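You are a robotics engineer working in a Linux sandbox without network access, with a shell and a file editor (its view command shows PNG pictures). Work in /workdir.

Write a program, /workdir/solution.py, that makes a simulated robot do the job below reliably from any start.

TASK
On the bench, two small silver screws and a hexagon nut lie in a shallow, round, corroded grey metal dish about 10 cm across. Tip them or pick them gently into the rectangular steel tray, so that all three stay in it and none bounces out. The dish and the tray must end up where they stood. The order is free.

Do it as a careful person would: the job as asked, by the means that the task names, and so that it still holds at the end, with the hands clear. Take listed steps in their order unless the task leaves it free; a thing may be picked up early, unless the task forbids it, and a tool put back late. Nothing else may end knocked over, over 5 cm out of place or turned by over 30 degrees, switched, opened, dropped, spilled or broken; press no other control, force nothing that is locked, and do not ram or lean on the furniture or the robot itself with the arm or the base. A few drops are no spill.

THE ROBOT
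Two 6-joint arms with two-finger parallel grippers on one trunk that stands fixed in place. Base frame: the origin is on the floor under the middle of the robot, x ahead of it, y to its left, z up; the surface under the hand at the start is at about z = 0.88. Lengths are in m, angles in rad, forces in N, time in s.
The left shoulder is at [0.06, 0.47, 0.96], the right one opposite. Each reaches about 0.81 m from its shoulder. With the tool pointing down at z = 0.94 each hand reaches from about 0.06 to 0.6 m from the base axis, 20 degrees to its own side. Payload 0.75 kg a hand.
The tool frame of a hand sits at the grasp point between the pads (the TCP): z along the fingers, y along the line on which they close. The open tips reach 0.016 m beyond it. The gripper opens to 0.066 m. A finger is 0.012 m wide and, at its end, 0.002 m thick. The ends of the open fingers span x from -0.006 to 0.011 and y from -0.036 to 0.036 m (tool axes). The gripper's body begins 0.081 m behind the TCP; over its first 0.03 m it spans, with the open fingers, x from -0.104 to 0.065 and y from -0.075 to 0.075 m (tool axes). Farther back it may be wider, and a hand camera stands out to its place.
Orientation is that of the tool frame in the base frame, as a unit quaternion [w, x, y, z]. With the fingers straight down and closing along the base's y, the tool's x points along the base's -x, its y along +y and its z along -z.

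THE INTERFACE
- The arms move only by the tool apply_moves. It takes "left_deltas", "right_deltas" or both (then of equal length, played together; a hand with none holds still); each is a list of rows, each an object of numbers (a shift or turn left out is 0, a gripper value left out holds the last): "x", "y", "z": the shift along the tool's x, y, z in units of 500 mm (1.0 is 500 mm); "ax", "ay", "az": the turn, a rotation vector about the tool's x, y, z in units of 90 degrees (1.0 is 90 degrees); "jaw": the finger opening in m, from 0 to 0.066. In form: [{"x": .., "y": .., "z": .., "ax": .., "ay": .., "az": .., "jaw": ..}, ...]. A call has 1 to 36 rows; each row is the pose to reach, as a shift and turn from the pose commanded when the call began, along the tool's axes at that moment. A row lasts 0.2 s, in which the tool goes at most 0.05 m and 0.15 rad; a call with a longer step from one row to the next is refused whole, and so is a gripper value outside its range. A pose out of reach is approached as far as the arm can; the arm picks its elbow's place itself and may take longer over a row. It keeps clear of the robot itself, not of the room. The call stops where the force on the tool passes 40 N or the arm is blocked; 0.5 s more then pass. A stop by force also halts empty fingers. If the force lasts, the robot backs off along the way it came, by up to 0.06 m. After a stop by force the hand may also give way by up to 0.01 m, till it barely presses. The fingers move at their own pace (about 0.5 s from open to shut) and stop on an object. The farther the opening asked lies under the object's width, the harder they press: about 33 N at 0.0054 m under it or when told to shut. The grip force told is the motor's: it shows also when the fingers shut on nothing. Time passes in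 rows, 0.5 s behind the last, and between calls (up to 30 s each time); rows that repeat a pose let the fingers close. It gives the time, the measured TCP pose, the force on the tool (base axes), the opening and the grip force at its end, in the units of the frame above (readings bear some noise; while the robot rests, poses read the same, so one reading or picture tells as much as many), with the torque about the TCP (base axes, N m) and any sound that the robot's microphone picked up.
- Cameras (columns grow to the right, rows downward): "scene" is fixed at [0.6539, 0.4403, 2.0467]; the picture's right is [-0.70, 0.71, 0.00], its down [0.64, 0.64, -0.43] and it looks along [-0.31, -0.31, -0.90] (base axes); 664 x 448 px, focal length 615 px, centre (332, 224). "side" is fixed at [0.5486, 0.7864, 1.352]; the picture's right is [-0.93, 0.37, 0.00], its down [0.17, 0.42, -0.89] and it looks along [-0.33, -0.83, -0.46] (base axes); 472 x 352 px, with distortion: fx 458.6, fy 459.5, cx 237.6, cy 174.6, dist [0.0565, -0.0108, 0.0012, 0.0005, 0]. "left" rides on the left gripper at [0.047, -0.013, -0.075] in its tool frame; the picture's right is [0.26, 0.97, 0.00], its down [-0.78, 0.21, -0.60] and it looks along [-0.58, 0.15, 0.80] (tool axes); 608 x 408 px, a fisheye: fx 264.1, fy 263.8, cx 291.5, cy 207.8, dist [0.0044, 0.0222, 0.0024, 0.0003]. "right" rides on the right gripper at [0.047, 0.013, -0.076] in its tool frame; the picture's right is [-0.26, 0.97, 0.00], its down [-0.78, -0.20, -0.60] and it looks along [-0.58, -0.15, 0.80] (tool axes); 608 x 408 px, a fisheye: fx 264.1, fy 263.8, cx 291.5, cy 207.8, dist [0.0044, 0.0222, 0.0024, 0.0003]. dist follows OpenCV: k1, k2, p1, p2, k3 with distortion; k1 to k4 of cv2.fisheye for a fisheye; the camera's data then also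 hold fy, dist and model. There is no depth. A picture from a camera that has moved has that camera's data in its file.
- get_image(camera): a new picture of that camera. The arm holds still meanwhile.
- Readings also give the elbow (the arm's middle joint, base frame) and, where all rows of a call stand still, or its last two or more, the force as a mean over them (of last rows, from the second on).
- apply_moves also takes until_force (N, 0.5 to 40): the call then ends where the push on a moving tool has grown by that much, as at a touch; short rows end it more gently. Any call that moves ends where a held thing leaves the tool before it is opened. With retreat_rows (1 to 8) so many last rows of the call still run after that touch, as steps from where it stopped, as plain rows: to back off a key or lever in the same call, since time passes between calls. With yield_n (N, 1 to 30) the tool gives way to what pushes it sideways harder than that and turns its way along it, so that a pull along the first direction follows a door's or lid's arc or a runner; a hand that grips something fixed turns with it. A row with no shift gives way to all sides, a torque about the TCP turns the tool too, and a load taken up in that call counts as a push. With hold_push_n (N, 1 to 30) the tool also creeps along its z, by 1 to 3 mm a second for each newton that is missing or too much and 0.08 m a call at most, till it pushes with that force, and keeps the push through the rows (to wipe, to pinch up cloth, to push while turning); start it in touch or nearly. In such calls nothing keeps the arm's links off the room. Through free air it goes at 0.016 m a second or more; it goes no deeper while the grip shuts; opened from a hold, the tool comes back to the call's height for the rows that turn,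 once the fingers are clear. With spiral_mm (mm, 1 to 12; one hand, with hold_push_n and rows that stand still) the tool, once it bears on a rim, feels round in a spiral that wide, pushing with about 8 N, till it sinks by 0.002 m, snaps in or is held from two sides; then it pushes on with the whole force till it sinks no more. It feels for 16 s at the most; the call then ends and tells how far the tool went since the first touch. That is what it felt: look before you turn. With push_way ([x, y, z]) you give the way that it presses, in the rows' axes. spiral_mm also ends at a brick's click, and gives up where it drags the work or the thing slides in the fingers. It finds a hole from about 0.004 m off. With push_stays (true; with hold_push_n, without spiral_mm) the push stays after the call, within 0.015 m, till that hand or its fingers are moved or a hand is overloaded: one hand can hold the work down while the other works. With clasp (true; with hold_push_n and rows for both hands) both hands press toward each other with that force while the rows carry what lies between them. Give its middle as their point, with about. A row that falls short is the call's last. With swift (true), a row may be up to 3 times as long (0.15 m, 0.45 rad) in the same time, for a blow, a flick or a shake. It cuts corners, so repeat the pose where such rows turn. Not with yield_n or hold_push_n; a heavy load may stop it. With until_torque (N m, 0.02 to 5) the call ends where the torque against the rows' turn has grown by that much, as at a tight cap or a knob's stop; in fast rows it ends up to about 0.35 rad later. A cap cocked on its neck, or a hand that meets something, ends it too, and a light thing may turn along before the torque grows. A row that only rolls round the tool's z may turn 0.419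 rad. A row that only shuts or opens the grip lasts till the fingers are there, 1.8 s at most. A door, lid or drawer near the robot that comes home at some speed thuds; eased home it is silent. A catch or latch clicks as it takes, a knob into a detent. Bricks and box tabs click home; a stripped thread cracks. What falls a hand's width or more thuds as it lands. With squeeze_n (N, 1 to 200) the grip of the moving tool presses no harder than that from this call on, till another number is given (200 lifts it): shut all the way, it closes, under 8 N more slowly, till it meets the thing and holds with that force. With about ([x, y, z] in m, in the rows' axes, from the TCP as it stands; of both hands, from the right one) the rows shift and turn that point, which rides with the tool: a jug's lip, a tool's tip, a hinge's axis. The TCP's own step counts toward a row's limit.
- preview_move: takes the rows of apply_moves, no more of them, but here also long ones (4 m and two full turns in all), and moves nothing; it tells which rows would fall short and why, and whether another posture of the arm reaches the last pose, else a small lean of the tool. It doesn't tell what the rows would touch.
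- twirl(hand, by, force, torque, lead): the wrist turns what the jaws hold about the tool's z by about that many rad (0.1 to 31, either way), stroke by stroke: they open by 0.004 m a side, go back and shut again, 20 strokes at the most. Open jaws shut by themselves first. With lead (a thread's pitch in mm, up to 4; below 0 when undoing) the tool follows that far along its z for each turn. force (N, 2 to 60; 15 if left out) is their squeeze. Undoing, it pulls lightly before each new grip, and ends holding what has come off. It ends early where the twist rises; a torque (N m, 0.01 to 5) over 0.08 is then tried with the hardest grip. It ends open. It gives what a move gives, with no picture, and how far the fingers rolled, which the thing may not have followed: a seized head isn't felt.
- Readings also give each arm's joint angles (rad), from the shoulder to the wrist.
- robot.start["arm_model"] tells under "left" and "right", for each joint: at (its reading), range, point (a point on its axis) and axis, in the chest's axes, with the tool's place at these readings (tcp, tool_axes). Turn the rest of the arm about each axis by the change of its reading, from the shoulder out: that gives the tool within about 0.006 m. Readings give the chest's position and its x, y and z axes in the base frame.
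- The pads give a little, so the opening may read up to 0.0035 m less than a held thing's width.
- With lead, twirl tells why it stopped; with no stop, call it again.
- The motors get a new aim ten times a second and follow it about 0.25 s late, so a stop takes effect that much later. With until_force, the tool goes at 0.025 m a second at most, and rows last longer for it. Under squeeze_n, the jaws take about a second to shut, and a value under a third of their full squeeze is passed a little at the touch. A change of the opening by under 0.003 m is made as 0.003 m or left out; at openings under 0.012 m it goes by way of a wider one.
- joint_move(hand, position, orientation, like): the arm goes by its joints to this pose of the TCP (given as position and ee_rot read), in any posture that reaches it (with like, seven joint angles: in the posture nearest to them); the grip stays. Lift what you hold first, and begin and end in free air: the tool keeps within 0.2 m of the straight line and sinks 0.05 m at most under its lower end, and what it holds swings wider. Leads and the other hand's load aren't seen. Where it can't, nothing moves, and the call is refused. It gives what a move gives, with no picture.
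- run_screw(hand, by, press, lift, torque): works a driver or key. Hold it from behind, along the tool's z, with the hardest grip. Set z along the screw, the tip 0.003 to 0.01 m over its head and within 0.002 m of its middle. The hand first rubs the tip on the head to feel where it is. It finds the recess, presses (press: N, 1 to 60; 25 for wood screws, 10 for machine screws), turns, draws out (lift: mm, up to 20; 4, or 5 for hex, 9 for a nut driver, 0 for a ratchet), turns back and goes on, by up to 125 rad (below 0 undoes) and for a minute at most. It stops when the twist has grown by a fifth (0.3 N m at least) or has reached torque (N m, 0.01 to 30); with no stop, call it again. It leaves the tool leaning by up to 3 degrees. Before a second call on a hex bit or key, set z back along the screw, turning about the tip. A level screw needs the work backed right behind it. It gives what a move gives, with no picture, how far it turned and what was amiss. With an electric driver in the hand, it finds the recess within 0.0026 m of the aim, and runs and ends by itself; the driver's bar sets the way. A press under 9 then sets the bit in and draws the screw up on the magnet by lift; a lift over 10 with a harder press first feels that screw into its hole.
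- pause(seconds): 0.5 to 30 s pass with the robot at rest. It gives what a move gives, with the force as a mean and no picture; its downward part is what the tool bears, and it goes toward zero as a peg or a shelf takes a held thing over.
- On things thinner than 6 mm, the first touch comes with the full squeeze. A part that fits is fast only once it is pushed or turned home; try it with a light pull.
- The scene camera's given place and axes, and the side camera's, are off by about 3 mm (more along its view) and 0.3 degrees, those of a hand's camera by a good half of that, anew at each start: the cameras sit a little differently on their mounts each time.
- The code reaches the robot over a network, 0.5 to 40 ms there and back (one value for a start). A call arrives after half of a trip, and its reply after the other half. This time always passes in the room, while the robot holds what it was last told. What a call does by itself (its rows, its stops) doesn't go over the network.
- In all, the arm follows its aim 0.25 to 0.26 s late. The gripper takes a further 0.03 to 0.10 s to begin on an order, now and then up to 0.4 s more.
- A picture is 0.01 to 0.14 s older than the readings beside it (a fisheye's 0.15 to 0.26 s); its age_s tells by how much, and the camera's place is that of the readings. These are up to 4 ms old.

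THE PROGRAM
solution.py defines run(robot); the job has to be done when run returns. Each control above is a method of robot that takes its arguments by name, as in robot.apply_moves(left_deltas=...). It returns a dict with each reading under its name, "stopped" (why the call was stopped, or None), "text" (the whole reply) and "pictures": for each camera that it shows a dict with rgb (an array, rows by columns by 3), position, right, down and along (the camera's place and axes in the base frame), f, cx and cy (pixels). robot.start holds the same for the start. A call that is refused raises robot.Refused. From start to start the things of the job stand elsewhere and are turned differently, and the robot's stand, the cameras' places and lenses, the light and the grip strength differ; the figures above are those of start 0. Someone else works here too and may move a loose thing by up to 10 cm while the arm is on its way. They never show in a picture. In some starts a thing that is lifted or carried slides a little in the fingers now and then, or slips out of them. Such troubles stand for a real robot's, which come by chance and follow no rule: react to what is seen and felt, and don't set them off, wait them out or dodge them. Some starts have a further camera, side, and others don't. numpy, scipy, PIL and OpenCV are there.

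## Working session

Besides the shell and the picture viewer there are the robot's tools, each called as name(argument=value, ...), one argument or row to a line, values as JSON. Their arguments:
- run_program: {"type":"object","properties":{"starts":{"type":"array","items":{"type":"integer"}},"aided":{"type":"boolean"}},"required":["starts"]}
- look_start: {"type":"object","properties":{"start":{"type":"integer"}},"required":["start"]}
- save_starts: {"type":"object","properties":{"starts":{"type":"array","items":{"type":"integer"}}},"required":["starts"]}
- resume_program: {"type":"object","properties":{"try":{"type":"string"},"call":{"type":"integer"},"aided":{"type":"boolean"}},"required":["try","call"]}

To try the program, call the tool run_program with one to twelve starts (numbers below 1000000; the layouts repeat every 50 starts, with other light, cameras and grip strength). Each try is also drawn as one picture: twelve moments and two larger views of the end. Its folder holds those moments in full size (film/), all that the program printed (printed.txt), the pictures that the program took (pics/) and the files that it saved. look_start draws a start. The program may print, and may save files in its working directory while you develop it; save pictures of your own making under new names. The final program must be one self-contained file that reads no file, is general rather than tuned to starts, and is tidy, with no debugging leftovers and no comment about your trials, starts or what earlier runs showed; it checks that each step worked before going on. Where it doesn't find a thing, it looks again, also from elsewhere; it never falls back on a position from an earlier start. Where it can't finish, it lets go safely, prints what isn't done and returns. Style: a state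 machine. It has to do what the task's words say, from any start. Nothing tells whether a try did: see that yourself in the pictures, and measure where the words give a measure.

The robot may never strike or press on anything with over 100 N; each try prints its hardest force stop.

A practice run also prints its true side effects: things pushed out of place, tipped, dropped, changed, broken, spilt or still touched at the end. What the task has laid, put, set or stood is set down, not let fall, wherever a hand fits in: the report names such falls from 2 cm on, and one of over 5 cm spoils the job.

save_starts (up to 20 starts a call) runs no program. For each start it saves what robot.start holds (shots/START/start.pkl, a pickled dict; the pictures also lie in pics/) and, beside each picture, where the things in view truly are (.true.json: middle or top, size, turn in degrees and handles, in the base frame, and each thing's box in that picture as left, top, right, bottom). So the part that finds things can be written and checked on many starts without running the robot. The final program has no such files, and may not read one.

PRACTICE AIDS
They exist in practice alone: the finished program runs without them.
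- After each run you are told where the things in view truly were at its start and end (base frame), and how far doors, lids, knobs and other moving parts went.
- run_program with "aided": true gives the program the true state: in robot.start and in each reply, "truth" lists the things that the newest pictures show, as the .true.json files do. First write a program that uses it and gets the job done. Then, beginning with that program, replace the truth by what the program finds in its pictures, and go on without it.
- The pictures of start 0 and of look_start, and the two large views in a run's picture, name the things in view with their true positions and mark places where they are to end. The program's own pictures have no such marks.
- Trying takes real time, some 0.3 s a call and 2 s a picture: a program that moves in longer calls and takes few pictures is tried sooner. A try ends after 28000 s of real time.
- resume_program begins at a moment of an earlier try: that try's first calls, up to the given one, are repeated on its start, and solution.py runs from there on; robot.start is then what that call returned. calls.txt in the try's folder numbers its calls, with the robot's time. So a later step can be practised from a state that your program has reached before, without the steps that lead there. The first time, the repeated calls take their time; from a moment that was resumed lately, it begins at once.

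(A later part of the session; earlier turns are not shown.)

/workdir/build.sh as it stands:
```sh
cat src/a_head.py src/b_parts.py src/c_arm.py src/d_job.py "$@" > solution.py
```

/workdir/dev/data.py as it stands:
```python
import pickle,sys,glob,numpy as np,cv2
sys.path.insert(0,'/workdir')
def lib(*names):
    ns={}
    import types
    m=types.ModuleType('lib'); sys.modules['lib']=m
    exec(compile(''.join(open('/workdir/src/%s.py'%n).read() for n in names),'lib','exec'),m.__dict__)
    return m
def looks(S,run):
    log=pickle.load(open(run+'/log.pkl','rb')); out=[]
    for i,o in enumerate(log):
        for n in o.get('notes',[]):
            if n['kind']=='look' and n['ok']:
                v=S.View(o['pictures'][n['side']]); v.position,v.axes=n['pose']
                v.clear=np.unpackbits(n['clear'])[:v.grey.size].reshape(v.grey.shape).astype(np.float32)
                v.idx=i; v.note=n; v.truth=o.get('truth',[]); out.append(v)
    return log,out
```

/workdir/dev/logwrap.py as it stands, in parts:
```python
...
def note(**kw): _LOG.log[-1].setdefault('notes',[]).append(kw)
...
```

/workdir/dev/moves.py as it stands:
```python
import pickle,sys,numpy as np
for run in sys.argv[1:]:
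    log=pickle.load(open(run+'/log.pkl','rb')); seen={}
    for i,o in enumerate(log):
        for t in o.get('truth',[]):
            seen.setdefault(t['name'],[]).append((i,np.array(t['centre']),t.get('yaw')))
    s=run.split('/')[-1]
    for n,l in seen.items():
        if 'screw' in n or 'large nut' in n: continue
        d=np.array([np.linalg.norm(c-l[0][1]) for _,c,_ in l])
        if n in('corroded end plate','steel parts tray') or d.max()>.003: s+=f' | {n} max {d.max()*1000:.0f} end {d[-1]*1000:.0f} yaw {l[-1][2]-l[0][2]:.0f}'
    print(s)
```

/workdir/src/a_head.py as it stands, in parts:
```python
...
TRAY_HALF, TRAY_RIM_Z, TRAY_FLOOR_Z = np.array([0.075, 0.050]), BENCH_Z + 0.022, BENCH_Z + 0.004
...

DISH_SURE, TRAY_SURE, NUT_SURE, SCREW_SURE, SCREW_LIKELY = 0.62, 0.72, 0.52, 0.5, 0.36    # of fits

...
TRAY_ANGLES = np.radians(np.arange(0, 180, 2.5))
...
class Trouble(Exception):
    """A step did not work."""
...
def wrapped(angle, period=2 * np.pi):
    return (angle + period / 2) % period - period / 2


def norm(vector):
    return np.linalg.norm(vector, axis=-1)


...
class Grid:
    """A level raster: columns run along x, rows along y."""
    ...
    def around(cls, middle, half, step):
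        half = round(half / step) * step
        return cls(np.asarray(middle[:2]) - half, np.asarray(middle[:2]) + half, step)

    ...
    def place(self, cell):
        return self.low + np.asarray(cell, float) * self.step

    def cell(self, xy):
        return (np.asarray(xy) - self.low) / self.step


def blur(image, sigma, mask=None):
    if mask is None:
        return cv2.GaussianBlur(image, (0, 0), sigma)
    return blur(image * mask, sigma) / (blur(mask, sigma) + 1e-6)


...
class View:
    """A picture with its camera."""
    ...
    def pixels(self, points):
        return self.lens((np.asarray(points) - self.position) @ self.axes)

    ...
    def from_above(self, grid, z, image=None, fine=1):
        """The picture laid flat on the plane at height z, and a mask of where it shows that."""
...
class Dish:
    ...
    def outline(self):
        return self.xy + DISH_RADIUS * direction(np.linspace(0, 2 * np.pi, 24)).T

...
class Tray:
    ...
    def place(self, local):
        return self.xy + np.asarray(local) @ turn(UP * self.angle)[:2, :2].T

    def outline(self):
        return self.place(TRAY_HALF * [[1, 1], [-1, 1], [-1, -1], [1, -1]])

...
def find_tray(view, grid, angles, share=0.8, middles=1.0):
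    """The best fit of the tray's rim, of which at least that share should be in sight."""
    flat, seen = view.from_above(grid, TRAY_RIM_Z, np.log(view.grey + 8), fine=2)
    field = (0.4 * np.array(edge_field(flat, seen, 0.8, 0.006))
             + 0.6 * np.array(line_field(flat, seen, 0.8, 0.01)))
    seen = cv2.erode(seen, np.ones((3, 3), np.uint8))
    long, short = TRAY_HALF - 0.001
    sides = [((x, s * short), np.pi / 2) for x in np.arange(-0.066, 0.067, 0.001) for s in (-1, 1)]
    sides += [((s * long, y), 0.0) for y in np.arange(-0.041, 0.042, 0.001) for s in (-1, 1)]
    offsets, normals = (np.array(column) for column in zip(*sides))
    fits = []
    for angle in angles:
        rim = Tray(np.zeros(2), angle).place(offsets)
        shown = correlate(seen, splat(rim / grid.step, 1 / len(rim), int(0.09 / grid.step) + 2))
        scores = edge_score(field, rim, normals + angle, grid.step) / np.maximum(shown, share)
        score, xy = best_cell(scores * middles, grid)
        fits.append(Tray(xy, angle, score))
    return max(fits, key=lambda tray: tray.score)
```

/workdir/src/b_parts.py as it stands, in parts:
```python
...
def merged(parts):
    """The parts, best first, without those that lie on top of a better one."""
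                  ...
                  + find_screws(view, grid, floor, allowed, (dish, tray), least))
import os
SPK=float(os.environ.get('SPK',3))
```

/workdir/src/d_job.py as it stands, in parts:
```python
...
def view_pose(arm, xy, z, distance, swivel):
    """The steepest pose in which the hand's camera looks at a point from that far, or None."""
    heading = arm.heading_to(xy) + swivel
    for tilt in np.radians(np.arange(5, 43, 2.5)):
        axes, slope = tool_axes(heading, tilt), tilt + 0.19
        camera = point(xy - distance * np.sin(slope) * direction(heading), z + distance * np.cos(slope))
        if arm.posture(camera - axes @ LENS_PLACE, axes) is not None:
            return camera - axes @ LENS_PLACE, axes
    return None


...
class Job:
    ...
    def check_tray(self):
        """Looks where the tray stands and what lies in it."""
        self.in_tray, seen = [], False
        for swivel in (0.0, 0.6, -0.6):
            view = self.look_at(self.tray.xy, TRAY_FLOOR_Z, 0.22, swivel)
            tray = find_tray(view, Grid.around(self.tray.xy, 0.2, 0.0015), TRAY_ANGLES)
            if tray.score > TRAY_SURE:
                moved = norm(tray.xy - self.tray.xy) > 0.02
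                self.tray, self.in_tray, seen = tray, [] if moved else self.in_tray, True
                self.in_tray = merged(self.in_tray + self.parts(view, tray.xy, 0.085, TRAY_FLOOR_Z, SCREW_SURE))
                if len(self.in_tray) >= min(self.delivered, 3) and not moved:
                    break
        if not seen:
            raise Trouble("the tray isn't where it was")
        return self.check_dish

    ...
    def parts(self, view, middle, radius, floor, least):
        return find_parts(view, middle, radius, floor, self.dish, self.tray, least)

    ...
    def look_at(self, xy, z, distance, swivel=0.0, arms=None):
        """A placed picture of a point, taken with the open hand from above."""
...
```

```bash
cd /workdir && sed -i 's/CONTRAST = {.*}/CONTRAST = {DISH_Z: 0.45, BENCH_Z: 0.4, TRAY_FLOOR_Z: 0.3}/' src/b_parts.py && cat > /tmp/t9.py <<'EOF'
import sys; sys.path.insert(0,'/workdir/dev')
from data import *
S=lib('a_head')
ims=[]
for run in sorted(glob.glob('runs/007*')):
    log,vs=looks(S,run); _,T,a=vs[0].note['raised'][1]; s=run[-2:]
    for v in vs:
        if v.note['width']>.05 and np.linalg.norm(v.note['place'][:2]-T)<.08:
            t=S.find_tray(v,S.Grid.around(T,.2,.0015),S.TRAY_ANGLES); s+=' | %s %.0f %.2f'%((1000*(t.xy-T)).round(),np.degrees(t.angle-a),t.score)
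            if run.endswith('61'):
                g=S.Grid.around(T,.11,.0005); f,m=v.from_above(g,S.TRAY_RIM_Z,v.rgb); f=np.ascontiguousarray(f[...,::-1]); 
                for p in t.outline(): cv2.circle(f,tuple(g.cell(p).round().astype(int)),2,(0,0,255),-1)
                ims.append(f[::-1])
    print(s)
cv2.imwrite('/tmp/a.png',np.hstack(ims))
EOF
python /tmp/t9.py
```

```text
50 | [-3.  2.] 0 0.96 | [-3.  2.] 0 0.94 | [-3.  2.] 0 0.94 | [-3.  2.] 0 0.94
52 | [-2.  2.] 0 1.04 | [-2.  2.] 0 1.05 | [-2.  2.] 0 1.05 | [-2.  2.] 0 1.05
53 | [-2.  0.] 0 0.86 | [-2.  2.] 0 0.86 | [-2.  0.] 0 0.87 | [-2.  2.] 0 0.85
54 | [ 5. -6.] 0 0.95 | [ 5. -6.] 0 0.96 | [ 5. -6.] 0 0.94 | [ 5. -6.] 0 0.96
55 | [-3.  3.] 0 1.02 | [-3.  3.] 0 1.01 | [-3.  3.] 0 0.99 | [-3.  3.] 0 1.01
56 | [-2.  2.] 0 0.91 | [-2.  2.] 0 0.91 | [-2.  2.] 0 0.89 | [-2.  2.] 0 0.91
57 | [-2.  0.] 0 0.94 | [-2.  0.] 0 0.97 | [-2.  0.] 0 0.96 | [-2.  0.] 0 0.98
58 | [-2.  3.] 2 0.94 | [-2.  3.] 2 0.92 | [-2.  3.] 2 0.91 | [-2.  3.] 2 0.92
59 | [-2.  2.] 0 0.93 | [-2.  2.] 0 0.91 | [-2.  2.] 0 0.94 | [-2.  2.] 0 0.94
60 | [-2.  2.] 0 1.01 | [-2.  2.] 0 1.01 | [-2.  2.] 0 1.01 | [-2.  2.] 0 1.01
61 | [-2.  3.] 0 0.94 | [-2.  3.] 0 0.89 | [-2.  3.] 0 0.87 | [-2.  3.] 0 0.92
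62 | [-2.  2.] 0 0.93 | [-2.  2.] 0 0.94 | [-2.  2.] 0 0.92 | [-2.  2.] 0 0.94
```

View /tmp/a.png

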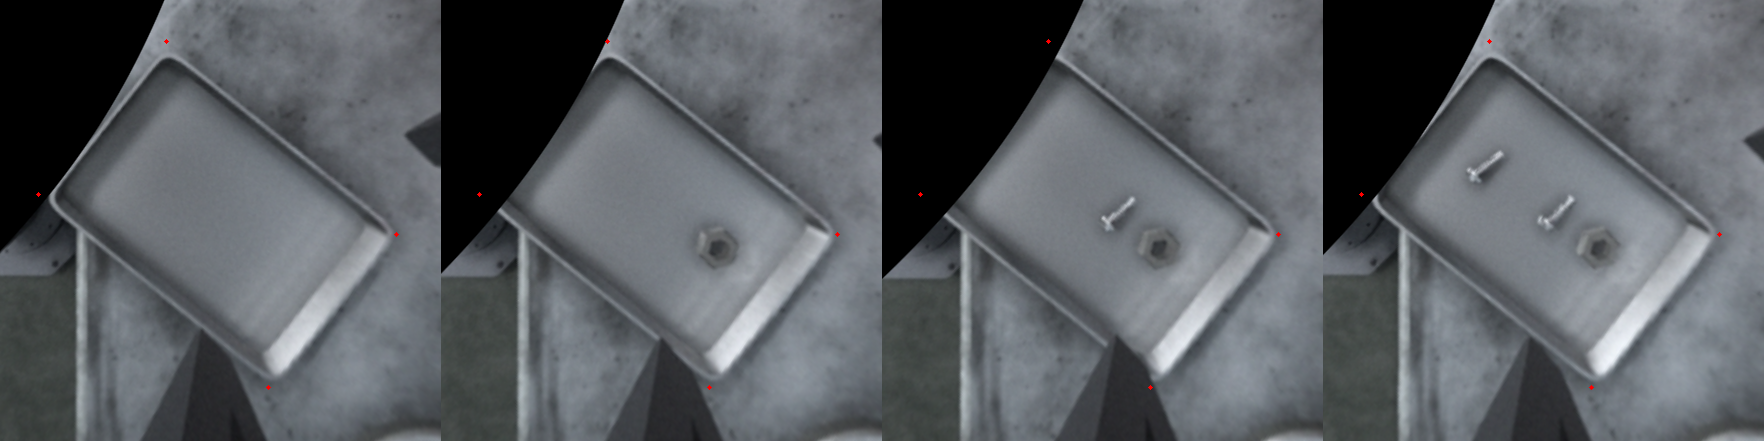

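```bash
cd /workdir && cat > /tmp/t10.py <<'EOF'
import sys; sys.path.insert(0,'/workdir/dev')
from data import *
S=lib('a_head')
from lib import *
from scipy.optimize import minimize
np.set_printoptions(precision=1,suppress=True,linewidth=170)
out=[]
for run in sorted(glob.glob('runs/007*')):
    log,vs=looks(S,run); _,T,a=vs[0].note['raised'][1]
    sv=View([o for o in log[1:] if 'scene' in o.get('pictures',{})][0]['pictures']['scene'])
    vv=[v for v in vs if np.linalg.norm(v.note['place'][:2]-T)<.08]+[sv]
    ims=[(v,blur(np.log(v.grey+8),1.0)-blur(np.log(v.grey+8),2.5)) for v in vv]
    t=np.linspace(-.8,.8,30); o=np.ones(30); U=np.r_[np.c_[t,o],np.c_[t,-o],np.c_[o,t],np.c_[-o,t]]
    def f(p):
        P=np.c_[Tray(T+p[:2]/1000,a+p[2]/100).place(U*p[3:5]/1000),np.full(120,.88+p[5]/1000)]; s=0
        for v,im in ims:
            w=v.pixels(P).T[::-1]; s+=(np.tanh(map_coordinates(im,w,order=1)/.05)*map_coordinates(v.clear,w,order=0)).sum()*(3 if v is sv else 1)
        return -s
    best=min((minimize(f,x0,method='Powell') for x0 in ([0,0,0,72,47,21],[0,0,0,74,49,22],[0,0,0,70,46,19],[2,-2,0,71,47,21])),key=lambda r:r.fun)
    out.append(best.x); print(run[-2:],best.x,'%.0f'%best.fun)
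print(np.median(out,0))
EOF
python /tmp/t10.py
```

```text
50 [-1.7  0.2 -1.  73.6 49.2 21.1] -826
52 [-1.1  1.7  0.3 74.  48.5 21.3] -906
53 [-1.5  0.8  0.6 73.1 47.8 21.9] -982
54 [-2.3 -0.2 -1.  72.9 48.9 21.3] -847
55 [-0.6  1.8  0.5 73.2 49.2 20.7] -851
56 [ 0.   1.3  0.3 73.  48.7 21.4] -859
57 [-1.2  0.4  0.8 73.2 48.9 21.5] -855
58 [-0.8  1.6  2.9 73.6 48.7 22. ] -914
59 [-1.6  0.3  0.6 73.2 48.8 22. ] -884
60 [-2.3  1.5 -1.  73.6 47.8 22.2] -1004
61 [ 4.4 -1.1  2.3 78.6 48.6 21.6] -708
62 [-1.7  0.9  1.3 73.8 47.8 22.4] -937
[-1.4  0.8  0.5 73.4 48.7 21.6]
```

```bash
cd /workdir && python - <<'EOF'
s=open('src/d_job.py').read()
a=s.index("        self.in_tray, seen = [], False"); b=s.index("        if not seen:\n            raise Trouble(\"the tray")
s=s[:a]+'''        self.in_tray, seen = [], False
        for swivel in (0.0, 0.6, -0.6):
            view = self.look_at(self.tray.xy, TRAY_FLOOR_Z, 0.24, swivel)
            tray = find_tray(view, Grid.around(self.tray.xy, 0.2, 0.0015), TRAY_ANGLES)
            if tray.score < TRAY_SURE:
                continue
            seen = True
            if norm(tray.xy - self.tray.xy) > 0.012 or abs(wrapped(tray.angle - self.tray.angle, np.pi)) > 0.1:
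                self.tray, self.in_tray = tray, []
            self.in_tray = merged(self.in_tray + self.parts(view, tray.xy, 0.085, TRAY_FLOOR_Z, SCREW_SURE))
            if len(self.in_tray) >= min(self.delivered, 3):
                break
'''+s[b:]
s=s.replace("tilt + 0.19","tilt + 0.24")
open('src/d_job.py','w').write(s)
s=open('src/b_parts.py').read()
s=s.replace("import os\nSPK=float(os.environ.get('SPK',3))\n","").replace("SPK *","3 *")
open('src/b_parts.py','w').write(s)
s=open('src/a_head.py').read()
s=s.replace("long, short = TRAY_HALF - 0.001","long, short = TRAY_HALF - 0.0015").replace("0.62, 0.72, 0.52, 0.5, 0.36","0.62, 0.72, 0.52, 0.58, 0.45")
open('src/a_head.py','w').write(s)
EOF
sh build.sh dev/logwrap.py; for w in tray ; do python dev/t_parts.py 'runs/007*' $w screw | grep screw; done
```

```text
('false screw', 'look') 48 score [0.   0.   0.3  0.41 0.45]
('screw', 'look') 35 score [0.54 0.56 0.79 0.91 0.92] mean [ 0.29 -0.39] sd [0.83 0.91]
```

run_program(
  starts=[63,65,66,67,68,73],
  aided=true,
)

```text
start 63: the program ran to its end; ended at 144 s after 79 calls; force stops 0; side effects: none; picture: runs/008_start63/film.png
truly, at the start (base frame, m): loose screw middle [0.437, -0.003, 0.896], turned -90.0 degrees; steel parts tray middle [0.393, 0.2, 0.891], turned -41.0 degrees; loose screw middle [0.418, -0.057, 0.896], turned 129.0 degrees; large nut middle [0.455, -0.04, 0.896], turned -90.0 degrees; corroded end plate middle [0.43, -0.03, 0.886], turned -90.0 degrees; shaft nut middle [0.615, 0.03, 1.026], turned -70.0 degrees; fitted regulator middle [0.591, 0.25, 1.022], turned -90.0 degrees; ribbed pulley middle [0.615, 0.03, 1.017], turned -70.0 degrees; regulator screw middle [0.601, 0.226, 1.009], turned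 -90.0 degrees; bright rotor middle [0.613, -0.11, 0.929], turned -90.0 degrees; pulley-up alternator middle [0.615, 0.03, 0.956], turned -70.0 degrees; regulator screw middle [0.601, 0.273, 1.009], turned -90.0 degrees; upper right drawer middle [0.391, -0.198, 0.736], slid to 0.0 (shut 0.0, open 0.32); rusty rotor middle [0.613, -0.23, 0.929], turned -90.0 degrees; clean alternator middle [0.62, 0.25, 0.956], turned -90.0 degrees; upper middle drawer middle [0.391, 0.327, 0.736], slid to 0.0 (shut 0.0, open 0.32)
truly, at the end (base frame, m): loose screw middle [0.391, 0.202, 0.888], turned -57.0 degrees; steel parts tray middle [0.393, 0.2, 0.891], turned -41.0 degrees; loose screw middle [0.422, 0.177, 0.888], turned 154.0 degrees; large nut middle [0.364, 0.225, 0.888], turned -32.0 degrees; black screwdriver middle [0.413, 0.694, 0.892], turned -35.0 degrees; T-handle wrench middle [0.389, 0.837, 0.887], turned -90.0 degrees; sealed white parts bag middle [0.508, 0.663, 0.904]; cross-peen hammer middle [0.31, 0.865, 0.894], turned -102.0 degrees
truly, parts that move: upper right drawer slides from 0 (shut) to 320 (open) mm: 0 at the start, 0 to 0 on the way, 0 at the end; upper middle drawer slides from 0 (shut) to 320 (open) mm: 0 at the start, 0 to 0 on the way, 0 at the end; vice handle turns from 0 (shut) to 6480 (open) degrees: 2160 at the start, 2160 to 2160 on the way, 2160 at the end; lower middle drawer slides from 0 (shut) to 320 (open) mm: 0 at the start, 0 to 0 on the way, 0 at the end; lower right drawer slides from 0 (shut) to 320 (open) mm: 0 at the start, 0 to 0 on the way, 0 at the end
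Done: both screws and the nut lie in the tray.

start 65: the program ran to its end; ended at 137 s after 77 calls; force stops 0; side effects: none; picture: runs/008_start65/film.png
truly, at the start (base frame, m): loose screw middle [0.487, -0.053, 0.896], turned -90.0 degrees; steel parts tray middle [0.449, 0.112, 0.891], turned 25.0 degrees; loose screw middle [0.468, -0.107, 0.896], turned 129.0 degrees; large nut middle [0.505, -0.09, 0.896], turned -90.0 degrees; corroded end plate middle [0.48, -0.08, 0.886], turned -90.0 degrees; upper right drawer middle [0.441, -0.248, 0.736], slid to 0.0 (shut 0.0, open 0.32); fitted regulator middle [0.641, 0.2, 1.022], turned -90.0 degrees; bright rotor middle [0.663, -0.16, 0.929], turned -90.0 degrees; regulator screw middle [0.651, 0.176, 1.009], turned -90.0 degrees; shaft nut middle [0.665, -0.02, 1.026], turned -70.0 degrees; ribbed pulley middle [0.665, -0.02, 1.017], turned -70.0 degrees; rusty rotor middle [0.663, -0.28, 0.929], turned -90.0 degrees; regulator screw middle [0.651, 0.223, 1.009], turned -90.0 degrees; pulley-up alternator middle [0.665, -0.02, 0.956], turned -70.0 degrees; upper middle drawer middle [0.441, 0.277, 0.736], slid to 0.0 (shut 0.0, open 0.32); clean alternator middle [0.67, 0.2, 0.956], turned -90.0 degrees
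truly, at the end (base frame, m): loose screw middle [0.426, 0.122, 0.888], turned -84.0 degrees; steel parts tray middle [0.449, 0.112, 0.891], turned 25.0 degrees; loose screw middle [0.439, 0.095, 0.888], turned 137.0 degrees; large nut middle [0.479, 0.132, 0.888], turned -70.0 degrees; black screwdriver middle [0.463, 0.644, 0.892], turned -35.0 degrees; T-handle wrench middle [0.439, 0.787, 0.887], turned -90.0 degrees; sealed white parts bag middle [0.558, 0.613, 0.904]; cross-peen hammer middle [0.36, 0.815, 0.894], turned -102.0 degrees; stubby screwdriver middle [0.418, 0.98, 0.897], turned -99.0 degrees
truly, parts that move: upper right drawer slides from 0 (shut) to 320 (open) mm: 0 at the start, 0 to 0 on the way, 0 at the end; upper middle drawer slides from 0 (shut) to 320 (open) mm: 0 at the start, 0 to 0 on the way, 0 at the end; lower middle drawer slides from 0 (shut) to 320 (open) mm: 0 at the start, 0 to 0 on the way, 0 at the end; lower right drawer slides from 0 (shut) to 320 (open) mm: 0 at the start, 0 to 0 on the way, 0 at the end
Done: both screws and the nut lie in the tray.

start 66: the program ran to its end; ended at 144 s after 78 calls; force stops 0; side effects: none; picture: runs/008_start66/film.png
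truly, at the start (base frame, m): loose screw middle [0.437, -0.103, 0.896], turned -90.0 degrees; steel parts tray middle [0.374, 0.161, 0.891], turned -81.0 degrees; loose screw middle [0.418, -0.157, 0.896], turned 129.0 degrees; large nut middle [0.455, -0.14, 0.896], turned -90.0 degrees; corroded end plate middle [0.43, -0.13, 0.886], turned -90.0 degrees; fitted regulator middle [0.591, 0.15, 1.022], turned -90.0 degrees; shaft nut middle [0.615, -0.07, 1.026], turned -70.0 degrees; ribbed pulley middle [0.615, -0.07, 1.017], turned -70.0 degrees; pulley-up alternator middle [0.615, -0.07, 0.956], turned -70.0 degrees; bright rotor middle [0.613, -0.21, 0.929], turned -90.0 degrees; clean alternator middle [0.62, 0.15, 0.956], turned -90.0 degrees; upper right drawer middle [0.391, -0.298, 0.736], slid to 0.0 (shut 0.0, open 0.32); rusty rotor middle [0.613, -0.33, 0.929], turned -90.0 degrees; upper middle drawer middle [0.391, 0.227, 0.736], slid to 0.0 (shut 0.0, open 0.32)
truly, at the end (base frame, m): loose screw middle [0.374, 0.164, 0.888], turned -70.0 degrees; steel parts tray middle [0.374, 0.161, 0.891], turned -81.0 degrees; loose screw middle [0.366, 0.204, 0.888], turned 103.0 degrees; large nut middle [0.38, 0.124, 0.888], turned -76.0 degrees; T-handle wrench middle [0.389, 0.737, 0.887], turned -90.0 degrees; black screwdriver middle [0.414, 0.594, 0.892], turned -35.0 degrees; cross-peen hammer middle [0.31, 0.765, 0.894], turned -102.0 degrees; sealed white parts bag middle [0.508, 0.563, 0.904]; flat clear wrapper middle [0.544, 0.762, 0.881], its own corners [[0.511, 0.829, 0.881], [0.494, 0.706, 0.88], [0.578, 0.694, 0.881], [0.595, 0.817, 0.881]], 100% lying open; red case latch middle [0.582, 0.724, 0.909], turned to 0.0 degrees (shut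 0.0, open 80.0); rotor assembly middle [0.491, 0.949, 0.941], turned -108.0 degrees; thick press ring middle [0.658, 0.728, 0.961], turned -90.0 degrees; vice jaw middle [0.66, -0.628, 0.958], slid to 0.03 (shut 0.0, open 0.09); tool case lid middle [0.657, 0.693, 0.925], turned to -0.0 degrees (shut 0.0, open 110.0)
truly, parts that move: upper right drawer slides from 0 (shut) to 320 (open) mm: 0 at the start, 0 to 0 on the way, 0 at the end; upper middle drawer slides from 0 (shut) to 320 (open) mm: 0 at the start, 0 to 0 on the way, 0 at the end; vice jaw slides from 0 (shut) to 90 (open) mm: 30 at the start, 30 to 30 on the way, 30 at the end; vice handle turns from 0 (shut) to 6480 (open) degrees: 2160 at the start, 2160 to 2160 on the way, 2160 at the end; red case latch turns from 0 (shut) to 80 (open) degrees: 0 at the start, 0 to 0 on the way, 0 at the end; lower middle drawer slides from 0 (shut) to 320 (open) mm: 0 at the start, 0 to 0 on the way, 0 at the end; lower right drawer slides from 0 (shut) to 320 (open) mm: 0 at the start, 0 to 0 on the way, 0 at the end; tool case lid turns from 0 (shut) to 110 (open) degrees: -0 at the start, -0 to -0 on the way, -0 at the end
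Done: both screws and the nut lie in the tray.

start 67: the program ran to its end; ended at 135 s after 71 calls; force stops 0; side effects: none; picture: runs/008_start67/film.png
truly, at the start (base frame, m): loose screw middle [0.437, -0.003, 0.896], turned -90.0 degrees; steel parts tray middle [0.369, 0.185, 0.891], turned 4.0 degrees; loose screw middle [0.418, -0.057, 0.896], turned 129.0 degrees; large nut middle [0.455, -0.04, 0.896], turned -90.0 degrees; corroded end plate middle [0.43, -0.03, 0.886], turned -90.0 degrees; fitted regulator middle [0.591, 0.25, 1.022], turned -90.0 degrees; regulator screw middle [0.601, 0.226, 1.009], turned -90.0 degrees; shaft nut middle [0.615, 0.03, 1.026], turned -70.0 degrees; ribbed pulley middle [0.615, 0.03, 1.017], turned -70.0 degrees; pulley-up alternator middle [0.615, 0.03, 0.956], turned -70.0 degrees; bright rotor middle [0.613, -0.11, 0.929], turned -90.0 degrees; clean alternator middle [0.62, 0.25, 0.956], turned -90.0 degrees; upper right drawer middle [0.391, -0.198, 0.736], slid to 0.0 (shut 0.0, open 0.32); rusty rotor middle [0.613, -0.23, 0.929], turned -90.0 degrees; upper middle drawer middle [0.391, 0.327, 0.736], slid to 0.0 (shut 0.0, open 0.32)
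truly, at the end (base frame, m): loose screw middle [0.334, 0.185, 0.888], turned -38.0 degrees; steel parts tray middle [0.369, 0.185, 0.891], turned 4.0 degrees; loose screw middle [0.371, 0.188, 0.888], turned 155.0 degrees; large nut middle [0.407, 0.188, 0.888], turned -40.0 degrees; black screwdriver middle [0.414, 0.694, 0.892], turned -35.0 degrees; T-handle wrench middle [0.389, 0.837, 0.887], turned -90.0 degrees; cross-peen hammer middle [0.31, 0.865, 0.894], turned -102.0 degrees; vice handle middle [0.66, -0.616, 0.942], turned to 2160.0 degrees (shut 0.0, open 6480.0); vice jaw middle [0.66, -0.528, 0.958], slid to 0.03 (shut 0.0, open 0.09)
truly, parts that move: upper right drawer slides from 0 (shut) to 320 (open) mm: 0 at the start, 0 to 0 on the way, 0 at the end; upper middle drawer slides from 0 (shut) to 320 (open) mm: 0 at the start, 0 to 0 on the way, 0 at the end; vice handle turns from 0 (shut) to 6480 (open) degrees: 2160 at the start, 2160 to 2160 on the way, 2160 at the end; vice jaw slides from 0 (shut) to 90 (open) mm: 30 at the start, 30 to 30 on the way, 30 at the end; lower right drawer slides from 0 (shut) to 320 (open) mm: 0 at the start, 0 to 0 on the way, 0 at the end; lower middle drawer slides from 0 (shut) to 320 (open) mm: 0 at the start, 0 to 0 on the way, 0 at the end
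Done: both screws and the nut lie in the tray.

start 68: the program ran to its end; ended at 131 s after 71 calls; force stops 0; side effects: none; picture: runs/008_start68/film.png
truly, at the start (base frame, m): loose screw middle [0.437, -0.003, 0.896], turned -90.0 degrees; steel parts tray middle [0.401, 0.108, 0.891], turned 172.0 degrees; loose screw middle [0.418, -0.057, 0.896], turned 129.0 degrees; large nut middle [0.455, -0.04, 0.896], turned -90.0 degrees; corroded end plate middle [0.43, -0.03, 0.886], turned -90.0 degrees; bright rotor middle [0.613, -0.11, 0.929], turned -90.0 degrees; shaft nut middle [0.615, 0.03, 1.026], turned -70.0 degrees; rusty rotor middle [0.613, -0.23, 0.929], turned -90.0 degrees; ribbed pulley middle [0.615, 0.03, 1.017], turned -70.0 degrees; fitted regulator middle [0.591, 0.25, 1.022], turned -90.0 degrees; upper right drawer middle [0.391, -0.198, 0.736], slid to 0.0 (shut 0.0, open 0.32); pulley-up alternator middle [0.615, 0.03, 0.956], turned -70.0 degrees; clean alternator middle [0.62, 0.25, 0.956], turned -90.0 degrees; upper middle drawer middle [0.391, 0.327, 0.736], slid to 0.0 (shut 0.0, open 0.32)
truly, at the end (base frame, m): loose screw middle [0.362, 0.114, 0.888], turned -41.0 degrees; steel parts tray middle [0.401, 0.108, 0.891], turned 172.0 degrees; loose screw middle [0.402, 0.108, 0.888], turned 151.0 degrees; large nut middle [0.435, 0.104, 0.888], turned -44.0 degrees; black screwdriver middle [0.413, 0.694, 0.892], turned -35.0 degrees; sealed white parts bag middle [0.508, 0.663, 0.904]; T-handle wrench middle [0.389, 0.837, 0.887], turned -90.0 degrees; cross-peen hammer middle [0.31, 0.865, 0.894], turned -102.0 degrees; red case latch middle [0.581, 0.824, 0.909], turned to 0.0 degrees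 (shut 0.0, open 80.0); vice handle middle [0.66, -0.615, 0.942], turned to 2160.0 degrees (shut 0.0, open 6480.0); flat clear wrapper middle [0.544, 0.862, 0.881], its own corners [[0.511, 0.929, 0.881], [0.494, 0.806, 0.88], [0.578, 0.794, 0.881], [0.595, 0.918, 0.881]], 100% lying open; vice jaw middle [0.66, -0.528, 0.958], slid to 0.03 (shut 0.0, open 0.09)
truly, parts that move: upper right drawer slides from 0 (shut) to 320 (open) mm: 0 at the start, 0 to 0 on the way, 0 at the end; upper middle drawer slides from 0 (shut) to 320 (open) mm: 0 at the start, 0 to 0 on the way, 0 at the end; vice handle turns from 0 (shut) to 6480 (open) degrees: 2160 at the start, 2160 to 2160 on the way, 2160 at the end; vice jaw slides from 0 (shut) to 90 (open) mm: 30 at the start, 30 to 30 on the way, 30 at the end; red case latch turns from 0 (shut) to 80 (open) degrees: 0 at the start, 0 to 0 on the way, 0 at the end; lower right drawer slides from 0 (shut) to 320 (open) mm: 0 at the start, 0 to 0 on the way, 0 at the end; lower middle drawer slides from 0 (shut) to 320 (open) mm: 0 at the start, 0 to 0 on the way, 0 at the end
Done: both screws and the nut lie in the tray.

start 73: the program ran to its end; ended at 132 s after 71 calls; force stops 0; side effects: none; picture: runs/008_start73/film.png
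truly, at the start (base frame, m): loose screw middle [0.437, -0.053, 0.896], turned -90.0 degrees; steel parts tray middle [0.386, 0.134, 0.891], turned 94.0 degrees; loose screw middle [0.418, -0.107, 0.896], turned 129.0 degrees; large nut middle [0.455, -0.09, 0.896], turned -90.0 degrees; corroded end plate middle [0.43, -0.08, 0.886], turned -90.0 degrees; fitted regulator middle [0.591, 0.2, 1.022], turned -90.0 degrees; regulator screw middle [0.601, 0.176, 1.009], turned -90.0 degrees; regulator screw middle [0.601, 0.223, 1.009], turned -90.0 degrees; shaft nut middle [0.615, -0.02, 1.026], turned -70.0 degrees; ribbed pulley middle [0.615, -0.02, 1.017], turned -70.0 degrees; pulley-up alternator middle [0.615, -0.02, 0.956], turned -70.0 degrees; bright rotor middle [0.613, -0.16, 0.929], turned -90.0 degrees; clean alternator middle [0.62, 0.2, 0.956], turned -90.0 degrees; upper right drawer middle [0.391, -0.248, 0.736], slid to 0.0 (shut 0.0, open 0.32); rusty rotor middle [0.613, -0.28, 0.929], turned -90.0 degrees; upper middle drawer middle [0.391, 0.277, 0.736], slid to 0.0 (shut 0.0, open 0.32)
truly, at the end (base frame, m): loose screw middle [0.385, 0.136, 0.888], turned -64.0 degrees; steel parts tray middle [0.386, 0.134, 0.891], turned 94.0 degrees; loose screw middle [0.384, 0.171, 0.888], turned 121.0 degrees; large nut middle [0.39, 0.098, 0.888], turned -63.0 degrees; black screwdriver middle [0.414, 0.644, 0.892], turned -35.0 degrees; T-handle wrench middle [0.389, 0.787, 0.887], turned -90.0 degrees; sealed white parts bag middle [0.508, 0.613, 0.904]; cross-peen hammer middle [0.31, 0.815, 0.894], turned -102.0 degrees; vice jaw middle [0.66, -0.578, 0.958], slid to 0.03 (shut 0.0, open 0.09); vice handle middle [0.66, -0.666, 0.942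], turned to 2160.0 degrees (shut 0.0, open 6480.0)
truly, parts that move: upper right drawer slides from 0 (shut) to 320 (open) mm: 0 at the start, 0 to 0 on the way, 0 at the end; upper middle drawer slides from 0 (shut) to 320 (open) mm: 0 at the start, 0 to 0 on the way, 0 at the end; vice jaw slides from 0 (shut) to 90 (open) mm: 30 at the start, 30 to 30 on the way, 30 at the end; vice handle turns from 0 (shut) to 6480 (open) degrees: 2160 at the start, 2160 to 2160 on the way, 2160 at the end; red case latch turns from 0 (shut) to 80 (open) degrees: 0 at the start, 0 to 0 on the way, 0 at the end; lower middle drawer slides from 0 (shut) to 320 (open) mm: 0 at the start, 0 to 0 on the way, 0 at the end; lower right drawer slides from 0 (shut) to 320 (open) mm: 0 at the start, 0 to 0 on the way, 0 at the end
Done: both screws and the nut lie in the tray.
```

```bash
cd /workdir; cp solution.py /tmp/sol_008.py; cat runs/008_start65/out.txt runs/008_start66/out.txt; python dev/moves.py runs/008*; grep -h lowered runs/008_start{63,67,68,73}/out.txt | cut -c14- | paste - - - - - -
```

```text
3 survey -> check_tray dish 485 -79 0.95 tray 454 117 25 0.99
7 check_tray -> check_dish 454 117 0.99 
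10 check_dish -> approach nut(510 -87) 0.68 screw(473 -105) 0.90 screw(492 -50) 0.85 | left nut 0.68 ang 0 open 34 tilt 48 cost 1.01 rel 0.884 cost 0.02
13 approach -> pick | left nut 0.74 ang 0 open 34 tilt 48 cost 1.01 rel 0.884 cost 0.02
   lowered in 4 calls [ 1.4 -1.5  1. ]
19 pick -> carry width 0.0211 tipz 0.9196
22 carry -> set_down width 0.0211 tipz 0.9160
   lowered in 2 calls [ 0.3 -0.5  4.8]
26 set_down -> check_tray
29 check_tray -> check_dish 454 117 0.99 nut 0.70
32 check_dish -> approach screw(474 -105) 0.88 screw(493 -50) 0.84 | left screw 0.88 ang 24 open 34 tilt 45 cost 0.36 rel 0.884 cost 0.34
35 approach -> pick | left screw 0.71 ang 220 open 34 tilt 45 cost 0.30 rel 0.884 cost 0.34
   lowered in 4 calls [ 0.3 -0.9  2.6]
41 pick -> carry width 0.0221 tipz 0.9208
44 carry -> set_down width 0.0218 tipz 0.9167
   lowered in 2 calls [ 0.1 -0.   4.1]
48 set_down -> check_tray
51 check_tray -> check_dish 454 117 0.99 nut 0.71 screw 0.84
54 check_dish -> approach screw(493 -51) 0.83 | left screw 0.83 ang 22 open 34 tilt 36 cost 0.26 rel 0.884 cost 1.01
57 approach -> pick | left screw 0.87 ang 24 open 34 tilt 36 cost 0.24 rel 0.884 cost 1.01
   lowered in 4 calls [ 1.  -1.6  0.8]
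63 pick -> carry width 0.0218 tipz 0.9187
66 carry -> set_down width 0.0214 tipz 0.9190
   lowered in 2 calls [-0.4 -0.2  2.4]
70 set_down -> check_tray
73 check_tray -> check_dish 454 117 0.99 nut 0.70 screw 0.85 screw 0.81
76 check_dish -> None 
Done: both screws and the nut lie in the tray.
3 survey -> check_tray dish 428 -128 0.92 tray 372 161 100 1.07
7 check_tray -> check_dish 372 161 1.07 
10 check_dish -> approach nut(452 -137) 0.67 screw(435 -101) 0.84 screw(416 -155) 0.83 | left nut 0.67 ang 0 open 34 tilt 48 cost 0.90 rel 0.884 cost 0.10
13 approach -> pick | left nut 0.73 ang 0 open 34 tilt 48 cost 0.90 rel 0.884 cost 0.10
   lowered in 3 calls [0.9 0.9 0.5]
18 pick -> carry width 0.0214 tipz 0.9208
21 carry -> set_down width 0.0214 tipz 0.9197
   lowered in 2 calls [-0.4 -0.1  4.2]
25 set_down -> check_tray
28 check_tray -> check_dish 372 161 1.07 nut 0.76
31 check_dish -> approach screw(435 -101) 0.83 screw(416 -156) 0.74 | left screw 0.83 ang 24 open 34 tilt 36 cost 0.19 rel 0.884 cost 0.24
34 approach -> pick | left screw 0.87 ang 26 open 34 tilt 36 cost 0.17 rel 0.884 cost 0.24
   lowered in 3 calls [0.  0.4 1.2]
39 pick -> carry width 0.0219 tipz 0.9218
42 carry -> set_down width 0.0219 tipz 0.9210
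   lowered in 2 calls [-0.3  0.5  2.5]
46 set_down -> check_tray
49 check_tray -> check_dish 372 161 1.07 nut 0.76 screw 0.77
52 check_dish -> approach screw(417 -156) 0.83 | left screw 0.83 ang 22 open 34 tilt 48 cost 0.38 rel 0.884 cost 0.32
58 approach -> pick | left screw 0.53 ang 40 open 34 tilt 48 cost 0.40 rel 0.884 cost 0.32
   lowered in 3 calls [-0.3 -1.4  0.4]
63 pick -> carry width 0.0219 tipz 0.9210
66 carry -> set_down width 0.0219 tipz 0.9197
   lowered in 2 calls [0.  0.1 3.2]
70 set_down -> check_tray
73 check_tray -> check_dish 372 161 1.07 nut 0.78 screw 0.82 screw 0.82
76 check_dish -> None 
Done: both screws and the nut lie in the tray.
008_start63 | steel parts tray max 0 end 0 yaw 0 | corroded end plate max 5 end 5 yaw 1
008_start65 | steel parts tray max 0 end 0 yaw 0 | corroded end plate max 4 end 4 yaw 0
008_start66 | steel parts tray max 0 end 0 yaw 0 | corroded end plate max 1 end 1 yaw 0
008_start67 | steel parts tray max 0 end 0 yaw 0 | corroded end plate max 6 end 6 yaw 0
008_start68 | steel parts tray max 0 end 0 yaw 0 | corroded end plate max 1 end 1 yaw 0
008_start73 | steel parts tray max 0 end 0 yaw 0 | corroded end plate max 6 end 6 yaw 1
 4 calls [ 0.4 -1.   1.7]	 2 calls [ 0.9 -1.2  2.2]	 8 calls [ 1.  -0.9  1.5]	 2 calls [0.1 0.4 1.6]	 2 calls [-0.  -0.6  1.2]	 2 calls [-0.4  0.4  1.7]
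 2 calls [ 0.7 -0.2 -0. ]	 2 calls [-0.  -0.1 -0.2]	 2 calls [1.5 0.6 0.6]	 2 calls [0.8 1.2 2.7]	 2 calls [-0.2  0.8  0.5]	 2 calls [0.1 0.8 0.3]
 2 calls [ 1.6 -0.1 -0.6]	 2 calls [-0.5  1.5  0.7]	 2 calls [1.2 1.6 0.1]	 2 calls [-0.1  0.5  2.1]	 2 calls [-0.5 -0.1 -0. ]	 2 calls [-0.1 -0.1  0.9]
 2 calls [-0.5  0.9  1. ]	 2 calls [0.6 0.7 3.3]	 2 calls [0.6 0.2 1.1]	 2 calls [-1.   1.3  0.7]	 2 calls [0.3 0.8 1. ]	 2 calls [0.1 0.4 1.3]
```

```bash
cd /workdir && cat > dev/drag.py <<'EOF'
import pickle,sys,numpy as np
np.set_printoptions(precision=1,suppress=True,linewidth=170)
for run in sys.argv[1:]:
    log=pickle.load(open(run+'/log.pkl','rb')); prev={}; pp=None
    for i,o in enumerate(log):
        for t in o.get('truth',[]):
            if t['name'] in('corroded end plate','steel parts tray'):
                c=np.array(t['centre'])
                if t['name'] in prev and np.linalg.norm(c-prev[t['name']])>.0015:
                    k=o['call'][1]; rows=k.get('left_deltas',k.get('right_deltas',[{}]))
                    print(run[-7:],i,t['name'][:8],1000*(c-prev[t['name']]),o['call'][0],len(rows),'jaw',rows[-1].get('jaw'),'hand moved',1000*(np.array(o['left_position'])-pp) if 'left_position' in o else '',o.get('left_contact_force'))
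                prev[t['name']]=c
        if 'left_position' in o: pp=np.array(o['left_position'])
EOF
python dev/drag.py runs/008*; cat runs/008_start67/out.txt | head -12 | cut -c1-120
```

```text
start63 42 corroded [ 1. -2.  0.] apply_moves 3 jaw None hand moved [ 1.2 -2.2 -0.3] [10.4, -13.5, 10.4]
start63 64 corroded [-2. -1.  0.] apply_moves 6 jaw 0.0 hand moved [0.9 0.5 0.2] [3.8, -2.1, 7.9]
start65 62 corroded [3. 1. 0.] apply_moves 6 jaw 0.0 hand moved [-1.7 -1.   0.2] [1.0, -0.7, 5.8]
start67 16 corroded [ 4. -1.  0.] apply_moves 6 jaw 0.0 hand moved [-2.  -1.3 -0.3] [12.6, -13.2, 9.8]
start67 56 corroded [2. 1. 0.] apply_moves 6 jaw 0.0 hand moved [-1.7 -1.8 -0.3] [0.4, -0.3, 6.5]
start73 36 corroded [-2. -2.  0.] apply_moves 6 jaw 0.0 hand moved [ 0.9  0.1 -0.2] [6.8, -6.2, 7.9]
3 survey -> check_tray dish 428 -32 0.94 tray 366 182 5 0.91
7 check_tray -> check_dish 366 182 0.91 
10 check_dish -> approach nut(452 -42) 0.77 screw(415 -60) 0.89 screw(434 -5) 0.85 | left nut 0.77 ang 0 open 34 tilt 30
13 approach -> pick | left nut 0.82 ang 0 open 34 tilt 30 cost 0.33 rel 0.884 cost 0.00
   lowered in 2 calls [ 0.7 -0.2 -0. ]
17 pick -> carry width 0.0209 tipz 0.9184
20 carry -> set_down width 0.0209 tipz 0.9149
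   lowered in 2 calls [-0.  -0.1 -0.2]
24 set_down -> check_tray
27 check_tray -> check_dish 366 182 0.91 nut 0.76
30 check_dish -> approach screw(419 -61) 0.86 screw(437 -7) 0.84 | left screw 0.86 ang 22 open 34 tilt 30 cost 0.11 rel 
33 approach -> pick | left screw 0.90 ang 24 open 34 tilt 30 cost 0.09 rel 0.884 cost 0.16
```

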